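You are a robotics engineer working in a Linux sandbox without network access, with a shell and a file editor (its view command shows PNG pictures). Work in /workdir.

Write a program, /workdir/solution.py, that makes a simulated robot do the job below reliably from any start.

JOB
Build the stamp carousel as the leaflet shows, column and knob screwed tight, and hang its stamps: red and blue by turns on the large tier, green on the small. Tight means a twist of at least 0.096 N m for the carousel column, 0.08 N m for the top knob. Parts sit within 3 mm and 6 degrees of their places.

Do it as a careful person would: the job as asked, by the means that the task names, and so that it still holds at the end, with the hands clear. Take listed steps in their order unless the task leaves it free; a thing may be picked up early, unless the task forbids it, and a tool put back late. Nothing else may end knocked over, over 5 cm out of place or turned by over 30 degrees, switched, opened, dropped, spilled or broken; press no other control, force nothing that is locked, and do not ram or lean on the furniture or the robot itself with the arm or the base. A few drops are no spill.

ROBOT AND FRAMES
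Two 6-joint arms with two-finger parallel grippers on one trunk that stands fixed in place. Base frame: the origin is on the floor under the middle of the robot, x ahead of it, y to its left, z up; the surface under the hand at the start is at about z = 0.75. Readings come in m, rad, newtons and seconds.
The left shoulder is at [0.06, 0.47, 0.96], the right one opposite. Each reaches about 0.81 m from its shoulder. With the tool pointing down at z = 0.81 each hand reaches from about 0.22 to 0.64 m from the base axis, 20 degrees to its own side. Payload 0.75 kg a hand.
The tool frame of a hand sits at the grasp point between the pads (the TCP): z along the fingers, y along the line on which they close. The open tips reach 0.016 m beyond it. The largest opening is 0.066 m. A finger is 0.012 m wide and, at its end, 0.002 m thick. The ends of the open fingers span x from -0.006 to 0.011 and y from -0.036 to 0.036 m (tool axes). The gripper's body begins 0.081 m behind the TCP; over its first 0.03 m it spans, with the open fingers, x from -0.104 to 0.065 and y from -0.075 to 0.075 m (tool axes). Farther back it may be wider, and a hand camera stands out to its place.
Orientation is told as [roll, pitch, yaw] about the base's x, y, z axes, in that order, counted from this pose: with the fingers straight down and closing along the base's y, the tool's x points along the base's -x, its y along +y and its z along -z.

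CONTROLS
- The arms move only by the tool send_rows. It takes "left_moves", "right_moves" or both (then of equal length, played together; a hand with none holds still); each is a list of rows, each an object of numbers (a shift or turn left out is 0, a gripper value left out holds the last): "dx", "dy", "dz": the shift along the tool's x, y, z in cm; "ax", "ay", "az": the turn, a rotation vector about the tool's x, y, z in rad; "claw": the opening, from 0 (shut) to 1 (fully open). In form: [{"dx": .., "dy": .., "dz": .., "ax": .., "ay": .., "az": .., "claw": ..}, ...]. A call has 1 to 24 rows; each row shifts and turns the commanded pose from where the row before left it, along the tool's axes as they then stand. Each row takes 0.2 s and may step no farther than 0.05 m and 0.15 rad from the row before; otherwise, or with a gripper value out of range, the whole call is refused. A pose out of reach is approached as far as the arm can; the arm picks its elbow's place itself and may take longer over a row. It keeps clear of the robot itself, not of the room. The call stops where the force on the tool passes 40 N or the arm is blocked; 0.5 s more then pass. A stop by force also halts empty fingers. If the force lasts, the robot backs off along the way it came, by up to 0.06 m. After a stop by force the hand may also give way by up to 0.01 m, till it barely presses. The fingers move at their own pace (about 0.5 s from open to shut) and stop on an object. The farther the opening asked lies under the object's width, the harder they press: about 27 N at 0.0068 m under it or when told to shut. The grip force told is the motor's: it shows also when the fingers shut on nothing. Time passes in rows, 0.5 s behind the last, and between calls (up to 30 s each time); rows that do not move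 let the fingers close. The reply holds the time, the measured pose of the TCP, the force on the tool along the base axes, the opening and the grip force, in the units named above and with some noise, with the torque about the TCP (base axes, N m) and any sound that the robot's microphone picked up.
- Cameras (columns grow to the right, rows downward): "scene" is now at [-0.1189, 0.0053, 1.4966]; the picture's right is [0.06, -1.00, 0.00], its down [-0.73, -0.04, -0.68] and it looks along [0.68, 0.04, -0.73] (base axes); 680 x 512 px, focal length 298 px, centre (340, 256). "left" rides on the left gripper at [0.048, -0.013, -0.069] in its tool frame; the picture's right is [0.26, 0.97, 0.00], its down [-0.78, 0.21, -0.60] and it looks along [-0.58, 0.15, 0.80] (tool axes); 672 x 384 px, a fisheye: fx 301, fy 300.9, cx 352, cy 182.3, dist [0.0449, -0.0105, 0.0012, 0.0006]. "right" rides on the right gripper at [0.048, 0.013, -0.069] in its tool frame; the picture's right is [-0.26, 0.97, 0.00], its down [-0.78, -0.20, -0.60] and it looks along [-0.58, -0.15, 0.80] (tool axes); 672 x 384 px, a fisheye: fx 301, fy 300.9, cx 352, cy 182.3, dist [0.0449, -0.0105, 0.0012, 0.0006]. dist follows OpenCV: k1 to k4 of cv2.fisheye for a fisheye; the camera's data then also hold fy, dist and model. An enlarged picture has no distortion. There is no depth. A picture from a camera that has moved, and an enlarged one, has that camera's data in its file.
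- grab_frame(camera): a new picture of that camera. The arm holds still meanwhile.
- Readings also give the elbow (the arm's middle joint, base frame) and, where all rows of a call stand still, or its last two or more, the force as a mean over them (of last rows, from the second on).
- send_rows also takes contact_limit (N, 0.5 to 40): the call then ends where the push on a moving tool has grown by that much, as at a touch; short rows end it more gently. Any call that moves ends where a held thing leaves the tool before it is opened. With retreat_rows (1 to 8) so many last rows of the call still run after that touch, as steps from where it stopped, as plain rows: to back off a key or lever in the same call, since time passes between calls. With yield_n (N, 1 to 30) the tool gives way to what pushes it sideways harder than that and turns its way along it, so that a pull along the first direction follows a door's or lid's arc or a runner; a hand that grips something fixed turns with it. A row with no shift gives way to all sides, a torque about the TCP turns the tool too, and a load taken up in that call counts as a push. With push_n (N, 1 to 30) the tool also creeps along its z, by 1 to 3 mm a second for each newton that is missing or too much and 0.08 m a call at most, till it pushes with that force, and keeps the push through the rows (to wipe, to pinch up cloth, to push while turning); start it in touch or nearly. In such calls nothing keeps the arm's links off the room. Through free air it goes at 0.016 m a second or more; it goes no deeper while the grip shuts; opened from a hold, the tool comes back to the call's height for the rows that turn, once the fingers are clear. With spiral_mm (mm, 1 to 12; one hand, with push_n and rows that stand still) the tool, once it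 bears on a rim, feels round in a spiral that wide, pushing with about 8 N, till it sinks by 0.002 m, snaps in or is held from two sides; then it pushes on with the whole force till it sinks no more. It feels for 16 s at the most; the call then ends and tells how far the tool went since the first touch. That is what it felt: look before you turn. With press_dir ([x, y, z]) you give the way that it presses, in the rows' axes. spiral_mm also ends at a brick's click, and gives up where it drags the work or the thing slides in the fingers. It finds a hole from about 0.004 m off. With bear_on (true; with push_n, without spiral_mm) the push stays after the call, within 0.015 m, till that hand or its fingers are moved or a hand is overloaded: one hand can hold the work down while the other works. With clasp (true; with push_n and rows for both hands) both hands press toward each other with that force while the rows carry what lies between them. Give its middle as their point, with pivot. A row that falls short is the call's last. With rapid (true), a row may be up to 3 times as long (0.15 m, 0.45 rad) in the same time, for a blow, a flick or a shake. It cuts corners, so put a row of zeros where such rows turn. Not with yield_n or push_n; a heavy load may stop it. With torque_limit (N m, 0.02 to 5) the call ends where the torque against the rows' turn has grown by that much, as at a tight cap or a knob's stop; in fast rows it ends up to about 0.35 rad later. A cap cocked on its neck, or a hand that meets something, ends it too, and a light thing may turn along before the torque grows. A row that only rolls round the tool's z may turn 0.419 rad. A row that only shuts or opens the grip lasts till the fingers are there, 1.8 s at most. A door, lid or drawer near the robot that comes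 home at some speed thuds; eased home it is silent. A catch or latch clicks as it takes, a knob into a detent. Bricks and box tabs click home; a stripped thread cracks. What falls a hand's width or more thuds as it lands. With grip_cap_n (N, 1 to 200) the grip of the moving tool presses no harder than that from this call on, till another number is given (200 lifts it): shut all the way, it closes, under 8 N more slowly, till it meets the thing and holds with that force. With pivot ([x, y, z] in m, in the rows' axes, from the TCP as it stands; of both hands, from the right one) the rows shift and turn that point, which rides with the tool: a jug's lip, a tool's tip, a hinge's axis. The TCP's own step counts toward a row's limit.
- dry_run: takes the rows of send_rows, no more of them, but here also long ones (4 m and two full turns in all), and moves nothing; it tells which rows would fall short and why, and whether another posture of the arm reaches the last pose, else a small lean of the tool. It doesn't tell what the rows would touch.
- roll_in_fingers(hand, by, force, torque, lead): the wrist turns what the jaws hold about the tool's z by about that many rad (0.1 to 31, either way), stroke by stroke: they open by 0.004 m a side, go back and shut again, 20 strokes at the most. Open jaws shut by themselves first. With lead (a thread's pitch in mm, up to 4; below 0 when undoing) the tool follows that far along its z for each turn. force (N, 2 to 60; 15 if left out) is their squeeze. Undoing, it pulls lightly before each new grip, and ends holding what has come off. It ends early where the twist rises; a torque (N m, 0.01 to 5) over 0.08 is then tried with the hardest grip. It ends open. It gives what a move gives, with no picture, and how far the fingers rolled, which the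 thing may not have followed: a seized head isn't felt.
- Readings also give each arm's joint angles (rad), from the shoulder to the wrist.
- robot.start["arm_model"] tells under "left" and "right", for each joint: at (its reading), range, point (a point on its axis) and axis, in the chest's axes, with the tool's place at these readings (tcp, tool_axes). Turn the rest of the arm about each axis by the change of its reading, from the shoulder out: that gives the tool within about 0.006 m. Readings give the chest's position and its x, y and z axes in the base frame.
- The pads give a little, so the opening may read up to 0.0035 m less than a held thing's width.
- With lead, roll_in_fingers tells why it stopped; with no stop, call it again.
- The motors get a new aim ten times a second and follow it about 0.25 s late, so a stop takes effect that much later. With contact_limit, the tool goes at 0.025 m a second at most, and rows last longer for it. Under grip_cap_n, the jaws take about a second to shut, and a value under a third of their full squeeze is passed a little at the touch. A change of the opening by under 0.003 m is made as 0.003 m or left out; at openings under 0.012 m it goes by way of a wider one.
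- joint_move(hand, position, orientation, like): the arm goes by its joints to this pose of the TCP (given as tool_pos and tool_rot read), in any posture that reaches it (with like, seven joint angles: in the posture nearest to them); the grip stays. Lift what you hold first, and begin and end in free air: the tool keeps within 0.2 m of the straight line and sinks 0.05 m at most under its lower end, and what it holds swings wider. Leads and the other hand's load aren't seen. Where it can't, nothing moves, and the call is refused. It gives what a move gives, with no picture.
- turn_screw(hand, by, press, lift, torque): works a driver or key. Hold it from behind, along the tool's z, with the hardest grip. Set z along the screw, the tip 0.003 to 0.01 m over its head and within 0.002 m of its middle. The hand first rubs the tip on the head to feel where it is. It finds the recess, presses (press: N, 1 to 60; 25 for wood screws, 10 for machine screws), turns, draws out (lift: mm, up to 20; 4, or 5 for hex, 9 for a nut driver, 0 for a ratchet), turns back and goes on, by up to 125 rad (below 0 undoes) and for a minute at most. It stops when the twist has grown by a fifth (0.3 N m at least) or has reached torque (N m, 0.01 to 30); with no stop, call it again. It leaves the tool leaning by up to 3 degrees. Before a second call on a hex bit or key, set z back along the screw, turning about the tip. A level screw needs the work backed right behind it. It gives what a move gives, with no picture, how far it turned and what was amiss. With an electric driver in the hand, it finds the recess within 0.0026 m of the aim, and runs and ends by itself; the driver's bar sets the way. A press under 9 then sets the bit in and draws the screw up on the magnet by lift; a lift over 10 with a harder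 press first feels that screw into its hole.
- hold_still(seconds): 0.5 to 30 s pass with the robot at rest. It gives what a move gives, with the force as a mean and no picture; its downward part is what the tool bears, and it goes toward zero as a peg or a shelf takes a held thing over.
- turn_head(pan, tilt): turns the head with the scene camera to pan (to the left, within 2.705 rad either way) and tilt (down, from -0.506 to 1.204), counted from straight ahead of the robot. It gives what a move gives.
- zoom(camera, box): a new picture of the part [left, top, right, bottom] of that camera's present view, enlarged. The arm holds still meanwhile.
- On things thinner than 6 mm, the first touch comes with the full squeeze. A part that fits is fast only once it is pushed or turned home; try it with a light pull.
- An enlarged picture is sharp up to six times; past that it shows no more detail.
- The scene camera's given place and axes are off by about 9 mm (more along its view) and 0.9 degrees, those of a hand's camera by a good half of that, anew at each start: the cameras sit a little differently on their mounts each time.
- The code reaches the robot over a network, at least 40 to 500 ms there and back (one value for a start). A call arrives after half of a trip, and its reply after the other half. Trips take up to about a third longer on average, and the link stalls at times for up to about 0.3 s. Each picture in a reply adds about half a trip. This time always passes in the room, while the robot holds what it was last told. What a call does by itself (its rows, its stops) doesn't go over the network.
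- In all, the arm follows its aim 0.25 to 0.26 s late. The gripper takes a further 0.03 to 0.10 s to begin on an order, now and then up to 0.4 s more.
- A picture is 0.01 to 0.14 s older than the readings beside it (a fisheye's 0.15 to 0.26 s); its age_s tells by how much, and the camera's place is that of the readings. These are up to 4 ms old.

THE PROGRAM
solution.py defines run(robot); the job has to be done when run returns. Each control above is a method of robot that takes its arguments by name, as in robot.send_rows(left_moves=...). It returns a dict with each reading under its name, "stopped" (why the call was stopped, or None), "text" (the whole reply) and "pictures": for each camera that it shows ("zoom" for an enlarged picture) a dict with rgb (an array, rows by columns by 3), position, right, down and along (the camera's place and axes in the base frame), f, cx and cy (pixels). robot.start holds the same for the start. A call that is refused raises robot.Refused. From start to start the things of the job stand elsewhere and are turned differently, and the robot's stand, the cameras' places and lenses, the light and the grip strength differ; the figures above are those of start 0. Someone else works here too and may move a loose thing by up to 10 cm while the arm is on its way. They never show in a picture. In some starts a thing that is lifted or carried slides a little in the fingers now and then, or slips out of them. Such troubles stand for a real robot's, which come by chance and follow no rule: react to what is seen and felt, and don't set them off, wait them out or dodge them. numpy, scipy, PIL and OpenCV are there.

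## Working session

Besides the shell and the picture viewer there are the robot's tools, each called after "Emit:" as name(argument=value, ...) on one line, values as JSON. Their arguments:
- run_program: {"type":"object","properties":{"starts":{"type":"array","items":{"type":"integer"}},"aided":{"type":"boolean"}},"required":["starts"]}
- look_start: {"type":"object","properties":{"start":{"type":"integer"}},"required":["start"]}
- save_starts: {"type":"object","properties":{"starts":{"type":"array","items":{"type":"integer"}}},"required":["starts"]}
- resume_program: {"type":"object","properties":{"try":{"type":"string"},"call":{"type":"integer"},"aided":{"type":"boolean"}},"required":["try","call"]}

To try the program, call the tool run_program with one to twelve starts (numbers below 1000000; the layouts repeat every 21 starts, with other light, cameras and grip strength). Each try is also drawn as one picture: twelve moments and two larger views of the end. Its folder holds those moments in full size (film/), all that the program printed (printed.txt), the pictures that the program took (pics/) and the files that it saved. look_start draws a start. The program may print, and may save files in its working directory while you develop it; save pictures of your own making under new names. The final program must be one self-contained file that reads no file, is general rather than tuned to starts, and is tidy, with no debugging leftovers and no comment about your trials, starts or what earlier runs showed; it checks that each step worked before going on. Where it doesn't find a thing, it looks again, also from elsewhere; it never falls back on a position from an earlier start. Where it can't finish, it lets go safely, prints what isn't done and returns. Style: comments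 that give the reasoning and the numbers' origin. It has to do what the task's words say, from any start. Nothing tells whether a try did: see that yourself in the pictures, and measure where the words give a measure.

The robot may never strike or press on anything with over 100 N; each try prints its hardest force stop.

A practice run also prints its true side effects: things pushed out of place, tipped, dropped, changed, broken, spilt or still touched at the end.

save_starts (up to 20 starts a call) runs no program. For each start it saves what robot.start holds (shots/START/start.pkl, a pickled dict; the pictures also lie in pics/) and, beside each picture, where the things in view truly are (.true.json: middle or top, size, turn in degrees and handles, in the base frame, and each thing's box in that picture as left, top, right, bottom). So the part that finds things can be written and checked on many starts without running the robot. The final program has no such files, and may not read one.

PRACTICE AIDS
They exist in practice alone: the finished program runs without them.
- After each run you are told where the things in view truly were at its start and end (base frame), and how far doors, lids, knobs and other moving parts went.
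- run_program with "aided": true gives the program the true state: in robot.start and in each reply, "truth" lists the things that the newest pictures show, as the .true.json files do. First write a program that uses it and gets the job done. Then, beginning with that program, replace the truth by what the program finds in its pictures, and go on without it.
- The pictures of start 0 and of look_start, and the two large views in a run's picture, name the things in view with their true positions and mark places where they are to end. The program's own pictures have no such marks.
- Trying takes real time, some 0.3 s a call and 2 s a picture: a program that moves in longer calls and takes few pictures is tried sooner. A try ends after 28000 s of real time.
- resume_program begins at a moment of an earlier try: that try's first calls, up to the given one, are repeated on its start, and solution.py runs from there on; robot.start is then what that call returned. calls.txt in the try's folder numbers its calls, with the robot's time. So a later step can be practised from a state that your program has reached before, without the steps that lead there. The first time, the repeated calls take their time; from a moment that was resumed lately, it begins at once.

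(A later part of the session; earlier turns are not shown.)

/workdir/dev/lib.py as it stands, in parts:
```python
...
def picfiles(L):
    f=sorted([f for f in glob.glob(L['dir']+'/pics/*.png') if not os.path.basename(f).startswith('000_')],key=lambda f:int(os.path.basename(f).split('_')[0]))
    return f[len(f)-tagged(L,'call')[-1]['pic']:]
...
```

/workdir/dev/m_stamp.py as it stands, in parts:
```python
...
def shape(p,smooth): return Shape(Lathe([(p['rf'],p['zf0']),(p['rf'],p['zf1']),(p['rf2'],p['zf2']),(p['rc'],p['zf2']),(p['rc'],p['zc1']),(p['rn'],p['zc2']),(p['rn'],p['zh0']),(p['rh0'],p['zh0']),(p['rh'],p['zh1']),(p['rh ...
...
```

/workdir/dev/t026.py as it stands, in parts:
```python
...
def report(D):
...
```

Emit:
run_program(starts=[240600,581032,266171,222416,876568,300172,318937,80257,602145,372147,137717,172718])

```text
start 240600: the program ran to its end; ended at 2418 s after 1039 calls; force stops 0; side effects: none; picture: runs/028_start240600/film.png
truly, at the start (base frame, m): brass bush middle [0.272, 0.18, 0.767], turned 123.0 degrees; brass bush middle [0.34, 0.265, 0.767], turned -90.0 degrees; spacer sleeve middle [0.494, 0.524, 0.757], turned 2.0 degrees; large tier middle [0.351, 0.4, 0.771], turned -68.0 degrees; small tier middle [0.461, 0.288, 0.77], turned -45.0 degrees; red round stamp middle [0.333, -0.051, 0.795], turned 150.0 degrees; blue round stamp middle [0.269, 0.017, 0.795], turned 38.0 degrees; red round stamp middle [0.425, -0.108, 0.795], turned -90.0 degrees; blue round stamp middle [0.395, -0.213, 0.783], turned 68.0 degrees; red round stamp middle [0.28, -0.245, 0.783], turned 176.0 degrees; blue round stamp middle [0.469, -0.086, 0.795], turned -177.0 degrees; red round stamp middle [0.282, -0.051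, 0.795], turned -12.0 degrees; blue round stamp middle [0.337, -0.108, 0.795], turned -59.0 degrees; green round stamp middle [0.411, -0.026, 0.795], turned -56.0 degrees; green round stamp middle [0.258, -0.153, 0.795], turned 100.0 degrees; green round stamp middle [0.468, -0.189, 0.795], turned -85.0 degrees
truly, at the end (base frame, m): brass bush middle [0.372, 0.153, 0.923], turned -86.0 degrees; spacer sleeve middle [0.372, 0.153, 0.876], turned -158.0 degrees; large tier middle [0.372, 0.154, 0.841], turned -117.0 degrees; small tier middle [0.372, 0.153, 0.909], turned 111.0 degrees; red round stamp middle [0.305, 0.133, 0.821], turned 154.0 degrees; blue round stamp middle [0.31, 0.185, 0.821], turned -19.0 degrees; red round stamp middle [0.394, 0.087, 0.821], turned 18.0 degrees; blue round stamp middle [0.34, 0.092, 0.821], turned -169.0 degrees; red round stamp middle [0.351, 0.22, 0.821], turned 134.0 degrees; blue round stamp middle [0.403, 0.217, 0.821], turned 81.0 degrees; red round stamp middle [0.439, 0.174, 0.821], turned 173.0 degrees; blue round stamp middle [0.434, 0.122, 0.821], turned 124.0 degrees; green round stamp middle [0.357, 0.194, 0.89], turned 172.0 degrees; green round stamp middle [0.331, 0.139, 0.89], turned 151.0 degrees; green round stamp middle [0.388, 0.113, 0.89], turned 55.0 degrees; green round stamp middle [0.415, 0.17, 0.89], turned 127.0 degrees
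The carousel is built and hung.

start 581032: the program ran to its end; ended at 2056 s after 834 calls; force stops 0; side effects: none; picture: runs/028_start581032/film.png
truly, at the start (base frame, m): brass bush middle [0.261, 0.168, 0.767], turned 93.0 degrees; brass bush middle [0.34, 0.265, 0.767], turned -90.0 degrees; spacer sleeve middle [0.526, 0.547, 0.775], turned 4.0 degrees; large tier middle [0.351, 0.4, 0.771], turned -68.0 degrees; small tier middle [0.461, 0.288, 0.77], turned -45.0 degrees; red round stamp middle [0.359, -0.05, 0.795], turned -90.0 degrees; blue round stamp middle [0.261, 0.028, 0.795], turned -40.0 degrees; red round stamp middle [0.457, -0.114, 0.795], turned 88.0 degrees; blue round stamp middle [0.336, -0.252, 0.783], turned -62.0 degrees; red round stamp middle [0.27, -0.247, 0.762], turned 3.0 degrees; blue round stamp middle [0.425, -0.05, 0.795], turned -90.0 degrees; red round stamp middle [0.305, -0.059, 0.795], turned 0.0 degrees; blue round stamp middle [0.359, -0.108, 0.795], turned -90.0 degrees; green round stamp middle [0.425, 0.008, 0.795], turned -90.0 degrees; green round stamp middle [0.293, -0.108, 0.795], turned -90.0 degrees; green round stamp middle [0.403, -0.155, 0.795], turned 10.0 degrees
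truly, at the end (base frame, m): brass bush middle [0.375, 0.148, 0.923], turned 160.0 degrees; spacer sleeve middle [0.375, 0.148, 0.876], turned -80.0 degrees; large tier middle [0.375, 0.148, 0.841], turned -159.0 degrees; small tier middle [0.375, 0.148, 0.909], turned 18.0 degrees; red round stamp middle [0.4, 0.082, 0.821], turned -99.0 degrees; blue round stamp middle [0.312, 0.178, 0.821], turned 160.0 degrees; red round stamp middle [0.31, 0.123, 0.821], turned 19.0 degrees; blue round stamp middle [0.347, 0.085, 0.821], turned -104.0 degrees; red round stamp middle [0.351, 0.214, 0.821], turned -63.0 degrees; blue round stamp middle [0.405, 0.213, 0.821], turned 79.0 degrees; red round stamp middle [0.44, 0.173, 0.821], turned -145.0 degrees; blue round stamp middle [0.439, 0.12, 0.821], turned -40.0 degrees; green round stamp middle [0.39, 0.106, 0.89], turned -28.0 degrees; green round stamp middle [0.361, 0.189, 0.89], turned -77.0 degrees; green round stamp middle [0.417, 0.161, 0.89], turned 53.0 degrees; green round stamp middle [0.334, 0.134, 0.89], turned -105.0 degrees
The carousel is built and hung.

start 266171: the program ran to its end; ended at 2274 s after 918 calls; force stops 0; side effects: none; picture: runs/028_start266171/film.png
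truly, at the start (base frame, m): brass bush middle [0.32, 0.169, 0.767], turned -180.0 degrees; brass bush middle [0.39, 0.315, 0.767], turned -90.0 degrees; spacer sleeve middle [0.561, 0.462, 0.787], turned -15.0 degrees; large tier middle [0.401, 0.45, 0.771], turned -68.0 degrees; small tier middle [0.511, 0.338, 0.77], turned -45.0 degrees; red round stamp middle [0.409, 0.0, 0.795], turned -90.0 degrees; blue round stamp middle [0.325, 0.068, 0.795], turned -39.0 degrees; red round stamp middle [0.475, -0.058, 0.795], turned -90.0 degrees; blue round stamp middle [0.456, -0.181, 0.783], turned -20.0 degrees; red round stamp middle [0.333, -0.101, 0.795], turned -49.0 degrees; blue round stamp middle [0.475, 0.0, 0.795], turned -90.0 degrees; red round stamp middle [0.363, -0.012, 0.795], turned 58.0 degrees; blue round stamp middle [0.409, -0.058, 0.795], turned -90.0 degrees; green round stamp middle [0.507, 0.069, 0.795], turned 73.0 degrees; green round stamp middle [0.343, -0.058, 0.795], turned -90.0 degrees; green round stamp middle [0.475, -0.116, 0.795], turned -90.0 degrees
truly, at the end (base frame, m): brass bush middle [0.431, 0.201, 0.923], turned 96.0 degrees; spacer sleeve middle [0.431, 0.201, 0.876], turned -132.0 degrees; large tier middle [0.431, 0.201, 0.841], turned -120.0 degrees; small tier middle [0.431, 0.201, 0.909], turned -76.0 degrees; red round stamp middle [0.45, 0.134, 0.821], turned 24.0 degrees; blue round stamp middle [0.467, 0.261, 0.821], turned 96.0 degrees; red round stamp middle [0.364, 0.184, 0.821], turned -75.0 degrees; blue round stamp middle [0.396, 0.141, 0.821], turned 70.0 degrees; red round stamp middle [0.414, 0.268, 0.821], turned -92.0 degrees; blue round stamp middle [0.372, 0.236, 0.821], turned -136.0 degrees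; red round stamp middle [0.499, 0.219, 0.821], turned -49.0 degrees; blue round stamp middle [0.491, 0.165, 0.821], turned 58.0 degrees; green round stamp middle [0.473, 0.211, 0.89], turned -91.0 degrees; green round stamp middle [0.421, 0.245, 0.89], turned -74.0 degrees; green round stamp middle [0.442, 0.159, 0.89], turned 26.0 degrees; green round stamp middle [0.389, 0.189, 0.89], turned -90.0 degrees
The carousel is built and hung.

start 222416: the program ran to its end; ended at 2228 s after 969 calls; force stops 0; side effects: none; picture: runs/028_start222416/film.png
truly, at the start (base frame, m): brass bush middle [0.316, 0.105, 0.767], turned 109.0 degrees; brass bush middle [0.39, 0.115, 0.767], turned -90.0 degrees; spacer sleeve middle [0.54, 0.25, 0.787], turned -90.0 degrees; large tier middle [0.401, 0.25, 0.771], turned -68.0 degrees; small tier middle [0.511, 0.138, 0.77], turned -45.0 degrees; red round stamp middle [0.409, -0.2, 0.795], turned -90.0 degrees; blue round stamp middle [0.343, -0.142, 0.795], turned -90.0 degrees; red round stamp middle [0.523, -0.247, 0.795], turned 141.0 degrees; blue round stamp middle [0.36, -0.37, 0.783], turned -51.0 degrees; red round stamp middle [0.311, -0.4, 0.783], turned 164.0 degrees; blue round stamp middle [0.475, -0.2, 0.795], turned -90.0 degrees; red round stamp middle [0.343, -0.2, 0.795], turned -90.0 degrees; blue round stamp middle [0.387, -0.287, 0.795], turned 135.0 degrees; green round stamp middle [0.475, -0.142, 0.795], turned -90.0 degrees; green round stamp middle [0.324, -0.26, 0.795], turned -85.0 degrees; green round stamp middle [0.524, -0.387, 0.783], turned -13.0 degrees
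truly, at the end (base frame, m): brass bush middle [0.432, 0.004, 0.923], turned 161.0 degrees; spacer sleeve middle [0.432, 0.003, 0.876], turned -77.0 degrees; large tier middle [0.432, 0.004, 0.841], turned 141.0 degrees; small tier middle [0.432, 0.004, 0.909], turned -85.0 degrees; red round stamp middle [0.441, -0.065, 0.821], turned -69.0 degrees; blue round stamp middle [0.475, 0.058, 0.821], turned 12.0 degrees; red round stamp middle [0.502, 0.01, 0.821], turned 22.0 degrees; blue round stamp middle [0.389, -0.051, 0.821], turned -136.0 degrees; red round stamp middle [0.426, 0.073, 0.821], turned 18.0 degrees; blue round stamp middle [0.379, 0.048, 0.821], turned 123.0 degrees; red round stamp middle [0.363, -0.004, 0.821], turned -176.0 degrees; blue round stamp middle [0.486, -0.041, 0.821], turned 122.0 degrees; green round stamp middle [0.428, 0.047, 0.89], turned 47.0 degrees; green round stamp middle [0.437, -0.04, 0.89], turned -103.0 degrees; green round stamp middle [0.389, 0.001, 0.89], turned 43.0 degrees; green round stamp middle [0.475, 0.008, 0.89], turned 23.0 degrees
The carousel is built and hung.

start 876568: the program ran to its end; ended at 2135 s after 927 calls; force stops 0; side effects: none; picture: runs/028_start876568/film.png
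truly, at the start (base frame, m): brass bush middle [0.458, 0.115, 0.767], turned 137.0 degrees; brass bush middle [0.29, 0.215, 0.767], turned -90.0 degrees; spacer sleeve middle [0.453, 0.457, 0.775], turned -2.0 degrees; large tier middle [0.301, 0.35, 0.771], turned -68.0 degrees; small tier middle [0.411, 0.238, 0.77], turned -45.0 degrees; red round stamp middle [0.329, -0.11, 0.795], turned 142.0 degrees; blue round stamp middle [0.243, -0.042, 0.795], turned -90.0 degrees; red round stamp middle [0.393, -0.149, 0.795], turned -3.0 degrees; blue round stamp middle [0.275, -0.293, 0.783], turned -130.0 degrees; red round stamp middle [0.243, -0.216, 0.795], turned -90.0 degrees; blue round stamp middle [0.405, -0.096, 0.795], turned -44.0 degrees; red round stamp middle [0.243, -0.1, 0.795], turned -90.0 degrees; blue round stamp middle [0.309, -0.158, 0.795], turned -90.0 degrees; green round stamp middle [0.375, -0.042, 0.795], turned -90.0 degrees; green round stamp middle [0.212, -0.143, 0.795], turned -16.0 degrees; green round stamp middle [0.395, -0.274, 0.783], turned 97.0 degrees
truly, at the end (base frame, m): brass bush middle [0.313, 0.107, 0.923], turned 105.0 degrees; spacer sleeve middle [0.314, 0.106, 0.876], turned -145.0 degrees; large tier middle [0.314, 0.107, 0.841], turned -162.0 degrees; small tier middle [0.313, 0.107, 0.909], turned 107.0 degrees; red round stamp middle [0.337, 0.041, 0.821], turned -70.0 degrees; blue round stamp middle [0.252, 0.139, 0.821], turned -136.0 degrees; red round stamp middle [0.248, 0.084, 0.821], turned 60.0 degrees; blue round stamp middle [0.282, 0.045, 0.821], turned -22.0 degrees; red round stamp middle [0.293, 0.173, 0.821], turned -86.0 degrees; blue round stamp middle [0.346, 0.169, 0.821], turned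 -159.0 degrees; red round stamp middle [0.38, 0.129, 0.821], turned 11.0 degrees; blue round stamp middle [0.377, 0.074, 0.821], turned 78.0 degrees; green round stamp middle [0.3, 0.149, 0.89], turned 155.0 degrees; green round stamp middle [0.327, 0.066, 0.89], turned -88.0 degrees; green round stamp middle [0.271, 0.095, 0.89], turned 140.0 degrees; green round stamp middle [0.355, 0.12, 0.89], turned -2.0 degrees
The carousel is built and hung.

start 300172: the program ran to its end; ended at 2215 s after 895 calls; force stops 0; side effects: none; picture: runs/028_start300172/film.png
truly, at the start (base frame, m): brass bush middle [0.262, 0.013, 0.767], turned 12.0 degrees; brass bush middle [0.34, 0.165, 0.767], turned -90.0 degrees; spacer sleeve middle [0.518, 0.428, 0.775], turned -121.0 degrees; large tier middle [0.351, 0.3, 0.771], turned -68.0 degrees; small tier middle [0.461, 0.188, 0.77], turned -45.0 degrees; red round stamp middle [0.337, -0.153, 0.795], turned -163.0 degrees; blue round stamp middle [0.262, -0.084, 0.795], turned 4.0 degrees; red round stamp middle [0.47, -0.237, 0.795], turned 140.0 degrees; blue round stamp middle [0.363, -0.337, 0.783], turned 119.0 degrees; red round stamp middle [0.286, -0.326, 0.783], turned 25.0 degrees; blue round stamp middle [0.427, -0.166, 0.795], turned 10.0 degrees; red round stamp middle [0.267, -0.156, 0.795], turned -30.0 degrees; blue round stamp middle [0.372, -0.261, 0.795], turned 135.0 degrees; green round stamp middle [0.413, -0.092, 0.795], turned 175.0 degrees; green round stamp middle [0.261, -0.22, 0.795], turned 111.0 degrees; green round stamp middle [0.431, -0.286, 0.795], turned 118.0 degrees
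truly, at the end (base frame, m): brass bush middle [0.371, 0.053, 0.923], turned 137.0 degrees; spacer sleeve middle [0.371, 0.053, 0.876], turned 162.0 degrees; large tier middle [0.372, 0.054, 0.841], turned -76.0 degrees; small tier middle [0.371, 0.054, 0.909], turned -167.0 degrees; red round stamp middle [0.389, -0.014, 0.821], turned -13.0 degrees; blue round stamp middle [0.432, 0.019, 0.821], turned -158.0 degrees; red round stamp middle [0.304, 0.036, 0.821], turned -142.0 degrees; blue round stamp middle [0.336, -0.006, 0.821], turned -136.0 degrees; red round stamp middle [0.354, 0.121, 0.821], turned -141.0 degrees; blue round stamp middle [0.407, 0.114, 0.821], turned -93.0 degrees; red round stamp middle [0.439, 0.071, 0.821], turned -136.0 degrees; blue round stamp middle [0.313, 0.09, 0.821], turned 135.0 degrees; green round stamp middle [0.329, 0.045, 0.89], turned 148.0 degrees; green round stamp middle [0.382, 0.011, 0.89], turned -111.0 degrees; green round stamp middle [0.36, 0.097, 0.89], turned 118.0 degrees; green round stamp middle [0.413, 0.064, 0.89], turned -148.0 degrees
Mishap: the bush isn't where it was.
The carousel is built and hung.

start 318937: the program ran to its end; ended at 2155 s after 912 calls; force stops 0; side effects: none; picture: runs/028_start318937/film.png
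truly, at the start (base frame, m): brass bush middle [0.267, 0.118, 0.767], turned 142.0 degrees; brass bush middle [0.34, 0.315, 0.767], turned -90.0 degrees; spacer sleeve middle [0.498, 0.473, 0.787], turned -111.0 degrees; large tier middle [0.351, 0.45, 0.771], turned -68.0 degrees; small tier middle [0.461, 0.338, 0.77], turned -45.0 degrees; red round stamp middle [0.359, 0.0, 0.795], turned -90.0 degrees; blue round stamp middle [0.293, 0.058, 0.795], turned -90.0 degrees; red round stamp middle [0.43, -0.084, 0.795], turned -22.0 degrees; blue round stamp middle [0.36, -0.192, 0.762], turned 2.0 degrees; red round stamp middle [0.281, -0.103, 0.795], turned 88.0 degrees; blue round stamp middle [0.467, -0.004, 0.795], turned 177.0 degrees; red round stamp middle [0.293, 0.0, 0.795], turned -90.0 degrees; blue round stamp middle [0.359, -0.058, 0.795], turned -90.0 degrees; green round stamp middle [0.425, 0.058, 0.795], turned -90.0 degrees; green round stamp middle [0.293, -0.058, 0.795], turned -90.0 degrees; green round stamp middle [0.41, -0.177, 0.783], turned 135.0 degrees
truly, at the end (base frame, m): brass bush middle [0.381, 0.201, 0.923], turned -42.0 degrees; spacer sleeve middle [0.382, 0.202, 0.876], turned -3.0 degrees; large tier middle [0.382, 0.202, 0.841], turned 49.0 degrees; small tier middle [0.381, 0.201, 0.909], turned 140.0 degrees; red round stamp middle [0.434, 0.156, 0.821], turned 65.0 degrees; blue round stamp middle [0.453, 0.208, 0.821], turned 110.0 degrees; red round stamp middle [0.427, 0.255, 0.821], turned 103.0 degrees; blue round stamp middle [0.386, 0.132, 0.821], turned 109.0 degrees; red round stamp middle [0.33, 0.248, 0.821], turned -118.0 degrees; blue round stamp middle [0.376, 0.271, 0.821], turned 38.0 degrees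; red round stamp middle [0.336, 0.149, 0.821], turned 34.0 degrees; blue round stamp middle [0.312, 0.196, 0.821], turned 170.0 degrees; green round stamp middle [0.415, 0.173, 0.89], turned 63.0 degrees; green round stamp middle [0.347, 0.228, 0.89], turned -80.0 degrees; green round stamp middle [0.353, 0.167, 0.89], turned 48.0 degrees; green round stamp middle [0.41, 0.234, 0.89], turned -92.0 degrees
Mishap: the blue stamp doesn't go into its fork.
The carousel is built and hung.

start 80257: the program ran to its end; ended at 2241 s after 941 calls; force stops 0; side effects: none; picture: runs/028_start80257/film.png
truly, at the start (base frame, m): brass bush middle [0.243, 0.101, 0.759], turned -97.0 degrees; brass bush middle [0.34, 0.265, 0.767], turned -90.0 degrees; spacer sleeve middle [0.519, 0.558, 0.775], turned -68.0 degrees; large tier middle [0.351, 0.4, 0.771], turned -68.0 degrees; small tier middle [0.461, 0.288, 0.77], turned -45.0 degrees; red round stamp middle [0.359, -0.05, 0.795], turned -90.0 degrees; blue round stamp middle [0.293, 0.008, 0.795], turned -90.0 degrees; red round stamp middle [0.457, -0.098, 0.795], turned 150.0 degrees; blue round stamp middle [0.319, -0.253, 0.783], turned 57.0 degrees; red round stamp middle [0.258, -0.18, 0.795], turned 152.0 degrees; blue round stamp middle [0.425, -0.05, 0.795], turned -90.0 degrees; red round stamp middle [0.293, -0.05, 0.795], turned -90.0 degrees; blue round stamp middle [0.321, -0.093, 0.795], turned 83.0 degrees; green round stamp middle [0.409, -0.003, 0.795], turned -67.0 degrees; green round stamp middle [0.263, -0.091, 0.795], turned 105.0 degrees; green round stamp middle [0.408, -0.262, 0.783], turned -58.0 degrees
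truly, at the end (base frame, m): brass bush middle [0.367, 0.159, 0.923], turned -173.0 degrees; spacer sleeve middle [0.367, 0.159, 0.876], turned -82.0 degrees; large tier middle [0.367, 0.159, 0.841], turned -31.0 degrees; small tier middle [0.367, 0.159, 0.909], turned -77.0 degrees; red round stamp middle [0.434, 0.176, 0.821], turned -61.0 degrees; blue round stamp middle [0.404, 0.218, 0.821], turned 43.0 degrees; red round stamp middle [0.384, 0.091, 0.821], turned 154.0 degrees; blue round stamp middle [0.33, 0.1, 0.821], turned -19.0 degrees; red round stamp middle [0.351, 0.227, 0.821], turned -106.0 degrees; blue round stamp middle [0.308, 0.196, 0.821], turned 131.0 degrees; red round stamp middle [0.299, 0.143, 0.821], turned -33.0 degrees; blue round stamp middle [0.426, 0.122, 0.821], turned -113.0 degrees; green round stamp middle [0.356, 0.202, 0.89], turned 158.0 degrees; green round stamp middle [0.409, 0.168, 0.89], turned 66.0 degrees; green round stamp middle [0.376, 0.117, 0.89], turned -79.0 degrees; green round stamp middle [0.323, 0.15, 0.89], turned -139.0 degrees
Mishap: the left hand has met something.
The carousel is built and hung.

start 602145: the program ran to its end; ended at 2337 s after 971 calls; force stops 0; side effects: none; picture: runs/028_start602145/film.png
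truly, at the start (base frame, m): brass bush middle [0.433, 0.115, 0.767], turned 84.0 degrees; brass bush middle [0.29, 0.215, 0.767], turned -90.0 degrees; spacer sleeve middle [0.494, 0.453, 0.775], turned 11.0 degrees; large tier middle [0.301, 0.35, 0.771], turned -68.0 degrees; small tier middle [0.411, 0.238, 0.77], turned -45.0 degrees; red round stamp middle [0.309, -0.1, 0.795], turned -90.0 degrees; blue round stamp middle [0.243, -0.042, 0.795], turned -90.0 degrees; red round stamp middle [0.36, -0.168, 0.795], turned -23.0 degrees; blue round stamp middle [0.345, -0.295, 0.762], turned 179.0 degrees; red round stamp middle [0.219, -0.236, 0.795], turned -77.0 degrees; blue round stamp middle [0.375, -0.1, 0.795], turned -90.0 degrees; red round stamp middle [0.261, -0.114, 0.795], turned 176.0 degrees; blue round stamp middle [0.311, -0.145, 0.795], turned 106.0 degrees; green round stamp middle [0.375, -0.042, 0.795], turned -90.0 degrees; green round stamp middle [0.254, -0.189, 0.795], turned -17.0 degrees; green round stamp middle [0.412, -0.21, 0.795], turned -12.0 degrees
truly, at the end (base frame, m): brass bush middle [0.323, 0.104, 0.923], turned -34.0 degrees; spacer sleeve middle [0.322, 0.104, 0.876], turned -42.0 degrees; large tier middle [0.323, 0.104, 0.841], turned -24.0 degrees; small tier middle [0.323, 0.104, 0.909], turned -158.0 degrees; red round stamp middle [0.298, 0.169, 0.821], turned 115.0 degrees; blue round stamp middle [0.352, 0.168, 0.821], turned 124.0 degrees; red round stamp middle [0.349, 0.039, 0.821], turned 135.0 degrees; blue round stamp middle [0.294, 0.041, 0.821], turned -73.0 degrees; red round stamp middle [0.388, 0.129, 0.821], turned 163.0 degrees; blue round stamp middle [0.386, 0.075, 0.821], turned 48.0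 degrees; red round stamp middle [0.257, 0.08, 0.821], turned -143.0 degrees; blue round stamp middle [0.259, 0.132, 0.821], turned 69.0 degrees; green round stamp middle [0.306, 0.144, 0.89], turned -173.0 degrees; green round stamp middle [0.282, 0.089, 0.89], turned 27.0 degrees; green round stamp middle [0.34, 0.064, 0.89], turned 124.0 degrees; green round stamp middle [0.363, 0.121, 0.89], turned 9.0 degrees
The carousel is built and hung.

start 372147: the program ran to its end; ended at 2061 s after 905 calls; force stops 0; side effects: none; picture: runs/028_start372147/film.png
truly, at the start (base frame, m): brass bush middle [0.44, -0.049, 0.767], turned -16.0 degrees; brass bush middle [0.39, 0.215, 0.767], turned -90.0 degrees; spacer sleeve middle [0.568, 0.467, 0.775], turned 29.0 degrees; large tier middle [0.401, 0.35, 0.771], turned -68.0 degrees; small tier middle [0.511, 0.238, 0.77], turned -45.0 degrees; red round stamp middle [0.409, -0.1, 0.795], turned -90.0 degrees; blue round stamp middle [0.343, -0.042, 0.795], turned -90.0 degrees; red round stamp middle [0.475, -0.158, 0.795], turned -90.0 degrees; blue round stamp middle [0.413, -0.287, 0.783], turned -163.0 degrees; red round stamp middle [0.369, -0.314, 0.783], turned 165.0 degrees; blue round stamp middle [0.475, -0.1, 0.795], turned -90.0 degrees; red round stamp middle [0.365, -0.111, 0.795], turned -108.0 degrees; blue round stamp middle [0.388, -0.19, 0.795], turned -2.0 degrees; green round stamp middle [0.495, -0.06, 0.795], turned 3.0 degrees; green round stamp middle [0.333, -0.165, 0.795], turned -3.0 degrees; green round stamp middle [0.465, -0.307, 0.762], turned -174.0 degrees
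truly, at the end (base frame, m): brass bush middle [0.424, 0.103, 0.923], turned -147.0 degrees; spacer sleeve middle [0.423, 0.103, 0.876], turned -3.0 degrees; large tier middle [0.424, 0.103, 0.841], turned -164.0 degrees; small tier middle [0.424, 0.103, 0.909], turned 107.0 degrees; red round stamp middle [0.491, 0.122, 0.821], turned -15.0 degrees; blue round stamp middle [0.485, 0.07, 0.821], turned 106.0 degrees; red round stamp middle [0.356, 0.084, 0.821], turned -164.0 degrees; blue round stamp middle [0.388, 0.042, 0.821], turned 136.0 degrees; red round stamp middle [0.405, 0.17, 0.821], turned -59.0 degrees; blue round stamp middle [0.457, 0.164, 0.821], turned 77.0 degrees; red round stamp middle [0.442, 0.036, 0.821], turned -2.0 degrees; blue round stamp middle [0.363, 0.138, 0.821], turned -154.0 degrees; green round stamp middle [0.466, 0.117, 0.89], turned 161.0 degrees; green round stamp middle [0.438, 0.062, 0.89], turned -29.0 degrees; green round stamp middle [0.382, 0.091, 0.89], turned -88.0 degrees; green round stamp middle [0.411, 0.145, 0.89], turned -71.0 degrees
Mishap: the bush isn't where it was.
The carousel is built and hung.

start 137717: the program ran to its end; ended at 2169 s after 949 calls; force stops 0; side effects: none; picture: runs/028_start137717/film.png
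truly, at the start (base frame, m): brass bush middle [0.278, 0.232, 0.755], turned 78.0 degrees; brass bush middle [0.39, 0.315, 0.767], turned -90.0 degrees; spacer sleeve middle [0.558, 0.564, 0.775], turned -92.0 degrees; large tier middle [0.401, 0.45, 0.771], turned -68.0 degrees; small tier middle [0.511, 0.338, 0.77], turned -45.0 degrees; red round stamp middle [0.394, -0.006, 0.795], turned 49.0 degrees; blue round stamp middle [0.323, 0.073, 0.795], turned 21.0 degrees; red round stamp middle [0.475, -0.058, 0.795], turned -90.0 degrees; blue round stamp middle [0.43, -0.117, 0.795], turned -44.0 degrees; red round stamp middle [0.354, -0.2, 0.783], turned 125.0 degrees; blue round stamp middle [0.475, 0.0, 0.795], turned -90.0 degrees; red round stamp middle [0.343, 0.0, 0.795], turned -90.0 degrees; blue round stamp middle [0.409, -0.058, 0.795], turned -90.0 degrees; green round stamp middle [0.489, 0.062, 0.795], turned 47.0 degrees; green round stamp middle [0.307, -0.073, 0.795], turned 84.0 degrees; green round stamp middle [0.475, -0.116, 0.795], turned -90.0 degrees
truly, at the end (base frame, m): brass bush middle [0.425, 0.201, 0.923], turned 174.0 degrees; spacer sleeve middle [0.425, 0.2, 0.876], turned -172.0 degrees; large tier middle [0.425, 0.201, 0.841], turned 13.0 degrees; small tier middle [0.425, 0.201, 0.909], turned 101.0 degrees; red round stamp middle [0.44, 0.133, 0.821], turned 16.0 degrees; blue round stamp middle [0.365, 0.238, 0.821], turned -43.0 degrees; red round stamp middle [0.357, 0.185, 0.821], turned -167.0 degrees; blue round stamp middle [0.388, 0.14, 0.821], turned 28.0 degrees; red round stamp middle [0.408, 0.268, 0.821], turned -63.0 degrees; blue round stamp middle [0.485, 0.164, 0.821], turned -180.0 degrees;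 red round stamp middle [0.493, 0.216, 0.821], turned -21.0 degrees; blue round stamp middle [0.461, 0.261, 0.821], turned 43.0 degrees; green round stamp middle [0.417, 0.244, 0.89], turned 42.0 degrees; green round stamp middle [0.433, 0.158, 0.89], turned -81.0 degrees; green round stamp middle [0.382, 0.192, 0.89], turned -169.0 degrees; green round stamp middle [0.468, 0.21, 0.89], turned 73.0 degrees
The carousel is built and hung.

start 172718: the program ran to its end; ended at 2419 s after 980 calls; force stops 0; side effects: none; picture: runs/028_start172718/film.png
truly, at the start (base frame, m): brass bush middle [0.546, 0.18, 0.767], turned 51.0 degrees; brass bush middle [0.39, 0.315, 0.767], turned -90.0 degrees; spacer sleeve middle [0.577, 0.558, 0.775], turned 76.0 degrees; large tier middle [0.401, 0.45, 0.771], turned -68.0 degrees; small tier middle [0.511, 0.338, 0.77], turned -45.0 degrees; red round stamp middle [0.409, 0.0, 0.795], turned -90.0 degrees; blue round stamp middle [0.311, 0.057, 0.795], turned 115.0 degrees; red round stamp middle [0.464, -0.068, 0.795], turned 56.0 degrees; blue round stamp middle [0.409, -0.116, 0.795], turned -90.0 degrees; red round stamp middle [0.31, -0.127, 0.795], turned 164.0 degrees; blue round stamp middle [0.52, -0.001, 0.795], turned -37.0 degrees; red round stamp middle [0.343, 0.0, 0.795], turned -90.0 degrees; blue round stamp middle [0.409, -0.058, 0.795], turned -90.0 degrees; green round stamp middle [0.475, 0.058, 0.795], turned -90.0 degrees; green round stamp middle [0.357, -0.066, 0.795], turned 127.0 degrees; green round stamp middle [0.428, -0.179, 0.783], turned -90.0 degrees
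truly, at the end (base frame, m): brass bush middle [0.41, 0.205, 0.923], turned -21.0 degrees; spacer sleeve middle [0.41, 0.205, 0.876], turned -97.0 degrees; large tier middle [0.41, 0.205, 0.841], turned 13.0 degrees; small tier middle [0.41, 0.205, 0.909], turned 101.0 degrees; red round stamp middle [0.342, 0.19, 0.821], turned -87.0 degrees; blue round stamp middle [0.469, 0.168, 0.821], turned -113.0 degrees; red round stamp middle [0.427, 0.137, 0.821], turned 71.0 degrees; blue round stamp middle [0.373, 0.145, 0.821], turned -16.0 degrees; red round stamp middle [0.393, 0.272, 0.821], turned 114.0 degrees; blue round stamp middle [0.351, 0.242, 0.821], turned -101.0 degrees; red round stamp middle [0.477, 0.221, 0.821], turned 88.0 degrees; blue round stamp middle [0.447, 0.264, 0.821], turned 148.0 degrees; green round stamp middle [0.453, 0.215, 0.89], turned 86.0 degrees; green round stamp middle [0.417, 0.162, 0.89], turned -41.0 degrees; green round stamp middle [0.367, 0.197, 0.89], turned -50.0 degrees; green round stamp middle [0.4, 0.249, 0.89], turned -111.0 degrees
The carousel is built and hung.
```

```bash
cd /workdir && cmp solution.py dev/final_028.py; cat > dev/t028.py <<'E'
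from t026 import report
D={240600:((.372,.153),[(.305,.133),(.31,.185),(.394,.087),(.34,.092),(.351,.22),(.403,.217),(.439,.174),(.434,.122),(.357,.194),(.331,.139),(.388,.113),(.415,.17)]),
581032:((.375,.148),[(.4,.082),(.312,.178),(.31,.123),(.347,.085),(.351,.214),(.405,.213),(.44,.173),(.439,.12),(.39,.106),(.361,.189),(.417,.161),(.334,.134)]),
266171:((.431,.201),[(.45,.134),(.467,.261),(.364,.184),(.396,.141),(.414,.268),(.372,.236),(.499,.219),(.491,.165),(.473,.211),(.421,.245),(.442,.159),(.389,.189)]),
222416:((.432,.004),[(.441,-.065),(.475,.058),(.502,.01),(.389,-.051),(.426,.073),(.379,.048),(.363,-.004),(.486,-.041),(.428,.047),(.437,-.04),(.389,.001),(.475,.008)]),
876568:((.314,.107),[(.337,.041),(.252,.139),(.248,.084),(.282,.045),(.293,.173),(.346,.169),(.38,.129),(.377,.074),(.3,.149),(.327,.066),(.271,.095),(.355,.12)]),
300172:((.372,.054),[(.389,-.014),(.432,.019),(.304,.036),(.336,-.006),(.354,.121),(.407,.114),(.439,.071),(.313,.09),(.329,.045),(.382,.011),(.36,.097),(.413,.064)]),
318937:((.382,.202),[(.434,.156),(.453,.208),(.427,.255),(.386,.132),(.33,.248),(.376,.271),(.336,.149),(.312,.196),(.415,.173),(.347,.228),(.353,.167),(.41,.234)]),
80257:((.367,.159),[(.434,.176),(.404,.218),(.384,.091),(.33,.1),(.351,.227),(.308,.196),(.299,.143),(.426,.122),(.356,.202),(.409,.168),(.376,.117),(.323,.15)]),
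602145:((.323,.104),[(.298,.169),(.352,.168),(.349,.039),(.294,.041),(.388,.129),(.386,.075),(.257,.08),(.259,.132),(.306,.144),(.282,.089),(.34,.064),(.363,.121)]),
372147:((.424,.103),[(.491,.122),(.485,.07),(.356,.084),(.388,.042),(.405,.17),(.457,.164),(.442,.036),(.363,.138),(.466,.117),(.438,.062),(.382,.091),(.411,.145)]),
137717:((.425,.201),[(.44,.133),(.365,.238),(.357,.185),(.388,.14),(.408,.268),(.485,.164),(.493,.216),(.461,.261),(.417,.244),(.433,.158),(.382,.192),(.468,.21)]),
172718:((.41,.205),[(.342,.19),(.469,.168),(.427,.137),(.373,.145),(.393,.272),(.351,.242),(.477,.221),(.447,.264),(.453,.215),(.417,.162),(.367,.197),(.4,.249)])}
report(D)
E
cd dev && python3 t028.py; cd ..; ls runs/028_start318937 runs/028_start318937/film; head -c 900 runs/028_start318937/calls.txt; echo; sed -n 150,156p runs/028_start318937/calls.txt | cut -c1-400; cat dev/q9.py
```

```text
240600 out [ 0.4 -0.3  0.1 -0.4 -0.4  0.3 -0.3 -0.6 -0.9 -0.2 -0.4  1.7] green-red 3.1 blue-red -44.3
581032 out [ 0.3  0.1 -0.2 -1.1  0.5  1.7 -0.5 -0.4  0.3 -0.4 -0.2 -0.5] green-red -2.1 blue-red 44.8
266171 out [-0.  -0.5 -0.5 -0.  -1.2 -1.4  0.  -0.  -1.2  0.8 -0.2  0. ] green-red -0.6 blue-red 44.5
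222416 out [-0.9 -0.9 -0.2 -0.3 -0.2 -0.5 -0.1 -0.4 -0.3 -0.2 -0.4 -1.2] green-red -0.7 blue-red -45.0
876568 out [-0.1 -0.4 -0.3 -0.4 -0.8 -0.1 -0.2  1.3  0.2 -0.9  0.4 -0.7] green-red -1.3 blue-red 44.0
300172 out [ 0.  -0.3 -0.1 -0.4 -0.5 -0.2 -0.5 -1.1 -0.5  0.1  0.7 -1.4] green-red -1.0 blue-red 44.7
318937 out [-0.8  1.5  0.1 -0.4 -0.4 -0.2 -0.3  0.  -0.3 -0.2  0.9 -1. ] green-red 1.4 blue-red -44.4
80257 out [-0.4 -0.1  0.2 -0.6 -0.2 -0.8 -0.6  0.1  0.3 -0.6 -0.9  0.4] green-red -1.2 blue-red 44.2
602145 out [-0.4  0.3  0.1 -0.7 -0.3 -0.5  0.1 -0.3 -0.6 -0.4 -0.4 -0.4] green-red 1.3 blue-red 44.7
372147 out [ 0.1 -0.3  0.2  0.6 -0.4 -0.4 -0.6 -0.   0.7 -0.6 -0.8 -0.1] green-red 2.0 blue-red -44.9
137717 out [-0.4  0.5 -0.2  1.3 -0.8  0.5 -0.3  0.1 -0.2 -0.3 -0.1  0. ] green-red -1.9 blue-red -44.5
172718 out [-0.4 -0.5 -0.1  0.4 -0.7 -0.2 -1.1 -0.2  0.1 -0.6 -0.2  1.3] green-red -2.1 blue-red 44.5
runs/028_start318937:
calls.txt
film
film.png
pics
printed.txt
solution.py

runs/028_start318937/film:
00_0s.png
01_73s.png
02_125s.png
03_234s.png
04_369s.png
05_516s.png
06_790s.png
07_1029s.png
08_1276s.png
09_1575s.png
10_1844s.png
11_2155s.png
1 2.8 s joint_move
2 5.2 s joint_move
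3 5.3 s grab_frame
4 6.5 s zoom
5 6.7 s zoom
6 6.8 s zoom
7 7.1 s zoom
8 7.3 s zoom
9 7.5 s zoom
10 36.2 s zoom
11 42.2 s send_rows
12 44.4 s send_rows
13 44.6 s grab_frame
14 49.9 s send_rows
15 50.1 s grab_frame
16 53.2 s send_rows
17 53.4 s grab_frame
18 57.7 s send_rows
19 57.8 s grab_frame
20 60.8 s send_rows
21 60.9 s grab_frame
22 65.8 s send_rows
23 65.9 s grab_frame
24 69.7 s send_rows
25 69.8 s grab_frame
26 73.0 s send_rows
27 73.2 s grab_frame
28 76.3 s send_rows
29 76.4 s grab_frame
30 82.5 s send_rows
31 84.3 s send_rows
32 88.2 s send_rows
33 88.3 s grab_frame
34 92.0 s send_rows
35 92.2 s grab_frame
36 98.3 s send_rows
37 98.5 s grab_frame
38 102.1 s send_rows
39 102.2 s grab_frame
40 106.9 s send_rows
41 107.0 s grab_frame
42 111.9 s send_rows
43 112.0 s grab_frame
44 117.6 s send_rows
45 117.7 s grab_frame
46 122.0 s send_rows
47 12
150 388.5 s send_rows
151 390.6 s send_rows
152 392.6 s send_rows
153 395.1 s send_rows
154 396.5 s send_rows
155 398.0 s send_rows
156 399.4 s send_rows
exec(open('/workdir/dev/lib.py').read())
for d in sys.argv[1:]:
    L=load(d); S=[l['text'] for l in L['log'] if l['tag']=='say']
    hx=[s for s in S if s.startswith('hex')]; st=[s for s in S if s.startswith('stroke')]
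    print(d[4:],'hex',len(hx),' '.join(hx[-1].split('twists')[1].split()[-5:]),'| knob',st[-1].split()[1],[' '.join(x.split('twists')[1].split('idle')[0].split()[-2:]) for x in st[-5:]])
```

View /workdir/runs/028_start318937/film.png

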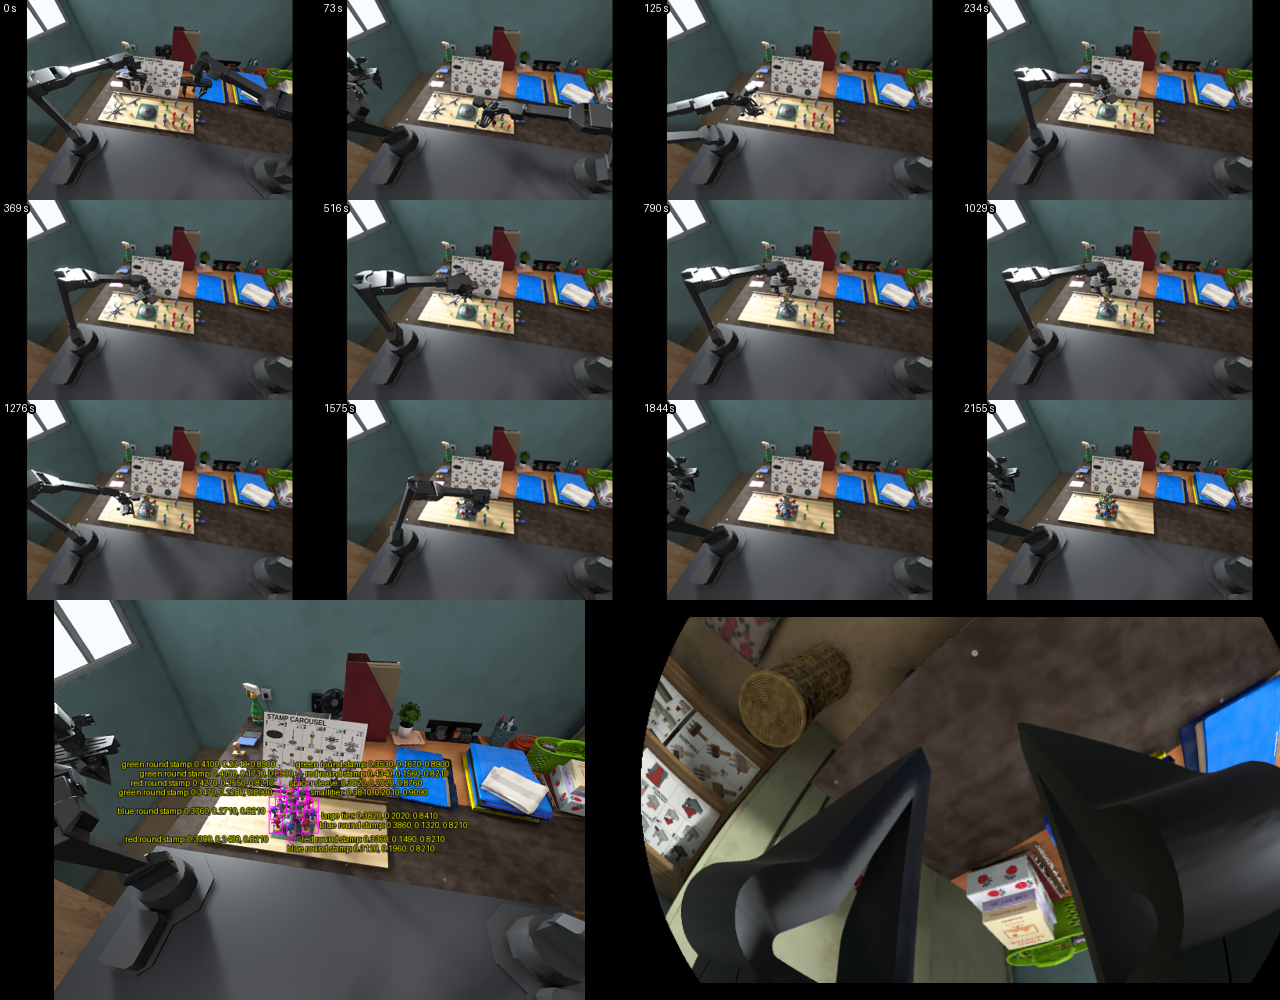

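```bash
cd /workdir && python3 dev/q9.py runs/027_start* 2>&1 | cut -c1-200; diff dev/src_027/p9_job.py src/p9_job.py | grep -c "twist"; python3 - <<'E'
import glob,cv2,numpy as np,re
tiles=[]
for n in [240600,581032,266171,222416,876568,300172,318937,80257,602145,372147,137717,172718]:
    d=f'runs/028_start{n}'
    P=sorted(glob.glob(d+'/pics/*.png')+glob.glob(d+'/pics/*.jpg'),key=lambda p:int(re.findall(r'(\d+)_',p.split('/')[-1])[0]))
    im=cv2.imread(P[-1]); im=(255*(im/255.)**.8).astype(np.uint8); h,w=im.shape[:2]; im=cv2.resize(im[:,(w-h)//2:(w+h)//2],(400,400),interpolation=cv2.INTER_AREA)
    cv2.putText(im,f'{n} {P[-1].split("/")[-1]}',(3,14),0,.5,(0,255,255)); tiles.append(im)
cv2.imwrite('/tmp/end028.png',np.vstack([np.hstack(tiles[i:i+4]) for i in (0,4,8)]))
E
for n in 80257 318937 300172 372147; do echo == $n; cat runs/028_start$n/printed.txt; grep joint_move runs/028_start$n/calls.txt | tr '\n' ';'; echo; done
```

```text
/027_start56 hex 1 0.2 0.22 0.17 0.24 0.36] | knob 36.1 ['0.04 0.12]', '[0.25]', '[0.2]', '[0.23]', '[0.18]']
/027_start60 hex 1 0.19 0.21 0.2 0.3 ] | knob 37.3 ['0.05 0.29]', '[0.28]', '[0.22]', '[0.18]', '[0.19]']
/027_start63 hex 1 0.22 0.2 0.22 0.16 0.41] | knob 36.9 ['[0.02 0.13]', '[0.45]', '[0.48]', '[0.4]', '[0.49]']
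/027_start65 hex 1 0.11 0.2 0.14 0.19 0.32] | knob 36.1 ['[0.14]', '[0.09]', '[0.17]', '[0.2]', '[0.21]']
/027_start72 hex 1 0.18 0.14 0.18 0.11 0.51] | knob 36.7 ['0.02 0.13]', '[0.36]', '[0.25]', '[0.34]', '[0.28]']
/027_start75 hex 1 0.19 0.22 0.2 0.22 0.39] | knob 37.7 ['0.08 0.44]', '[0.3]', '[0.28]', '[0.34]', '[0.32]']
0
== 80257
Mishap: the left hand has met something.
The carousel is built and hung.
1 2.7 s joint_move;2 5.5 s joint_move;77 239.3 s joint_move;78 240.2 s joint_move;936 2238.2 s joint_move;937 2239.1 s joint_move;
== 318937
Mishap: the blue stamp doesn't go into its fork.
The carousel is built and hung.
1 2.8 s joint_move;2 5.2 s joint_move;761 1785.7 s joint_move;762 1786.6 s joint_move;907 2152.8 s joint_move;908 2153.7 s joint_move;
== 300172
Mishap: the bush isn't where it was.
The carousel is built and hung.
1 2.5 s joint_move;2 5.6 s joint_move;285 745.6 s joint_move;286 746.6 s joint_move;890 2212.0 s joint_move;891 2213.1 s joint_move;
== 372147
Mishap: the bush isn't where it was.
The carousel is built and hung.
1 2.6 s joint_move;2 5.3 s joint_move;70 214.4 s joint_move;71 215.2 s joint_move;900 2059.4 s joint_move;901 2060.2 s joint_move;
```

View /tmp/end028.png

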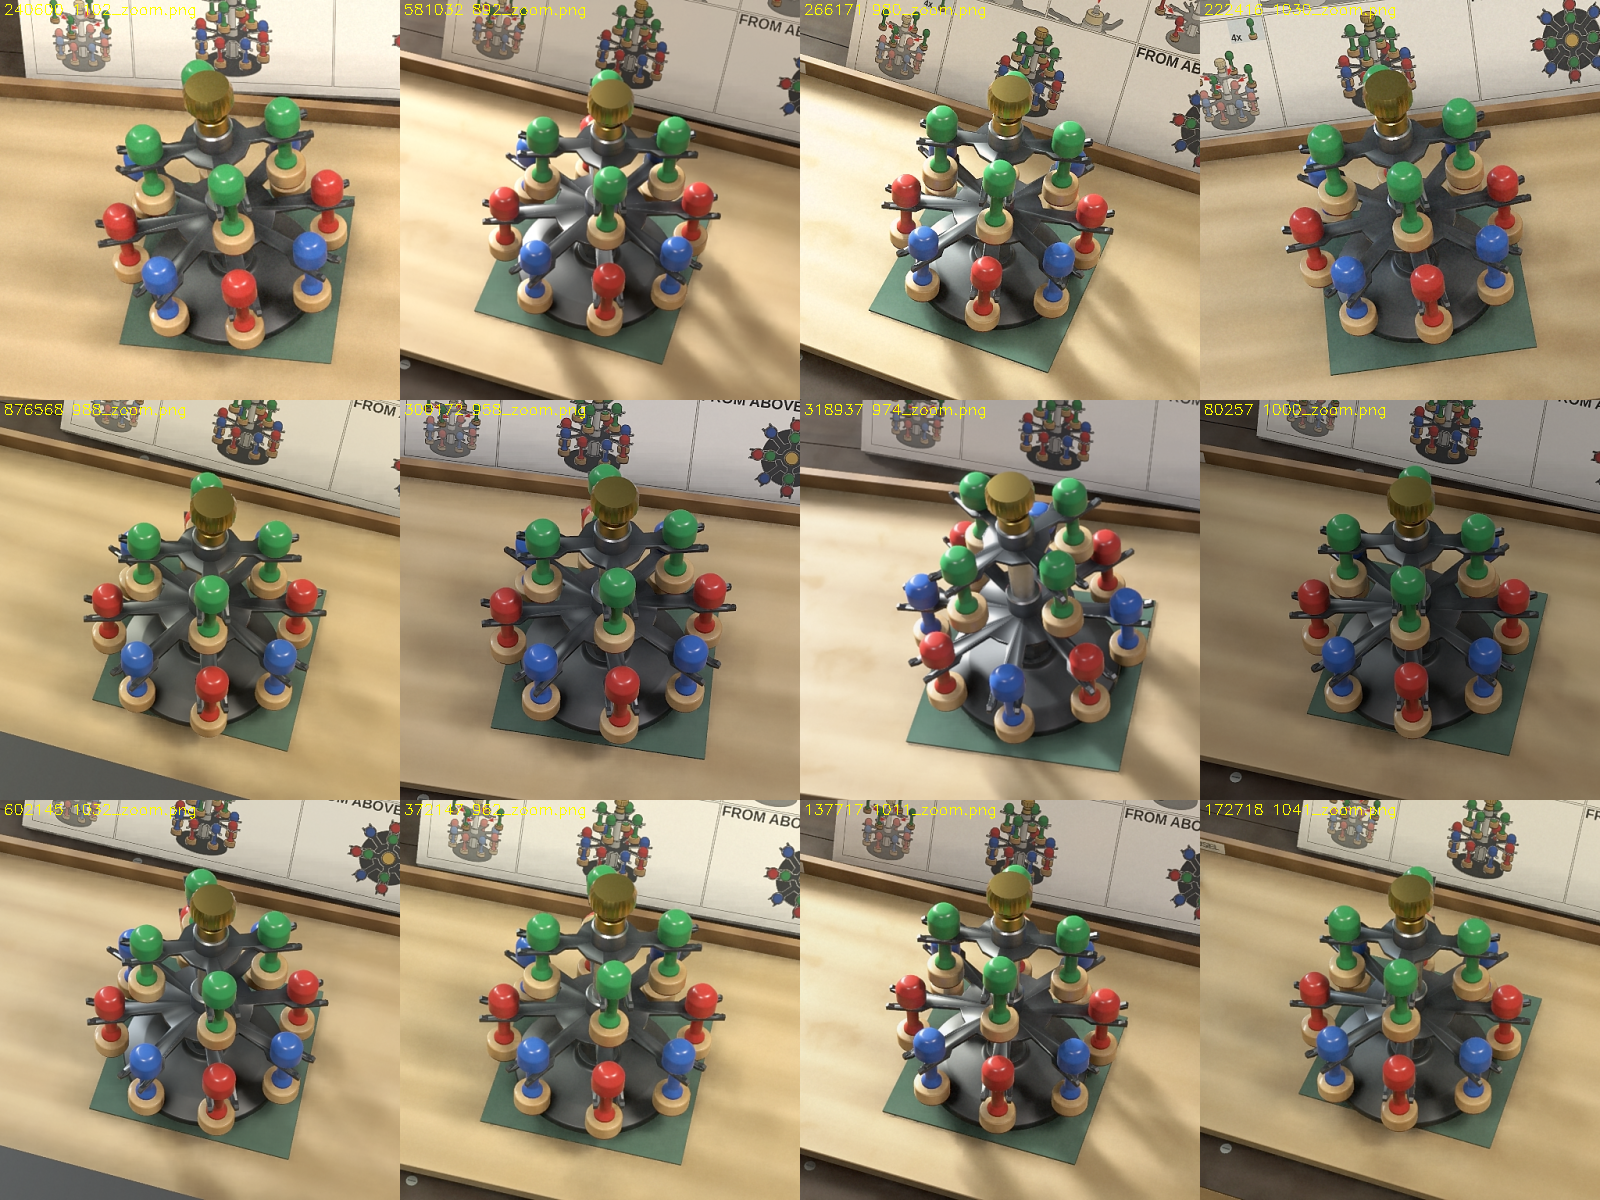

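```bash
cd /workdir && cmp solution.py runs/028_start318937/solution.py && echo same; grep -n -i "trial\|layout\|debug\|todo\|truth\|practice\|start [0-9]\|run 0" solution.py; grep -n "print(\|open(\|^import\|^from" solution.py; awk 'length>104' solution.py | wc -l
```

```text
same
682:    """Fits a shape's pose to the edges in the views, starting within slack (m) of the truth.
806:    def trials(self, rest):
859:        grain, turns = kind.trials(rest)
2:from collections import namedtuple
3:from contextlib import suppress
4:from functools import lru_cache
6:import cv2
7:import numpy as np
8:from scipy.optimize import least_squares
9:from scipy.spatial.transform import Rotation
2647:                print(f"Mishap: {why}.")
2657:    print("Not done: " + "; ".join(undone) + "." if undone else "The carousel is built and hung.")
0
```

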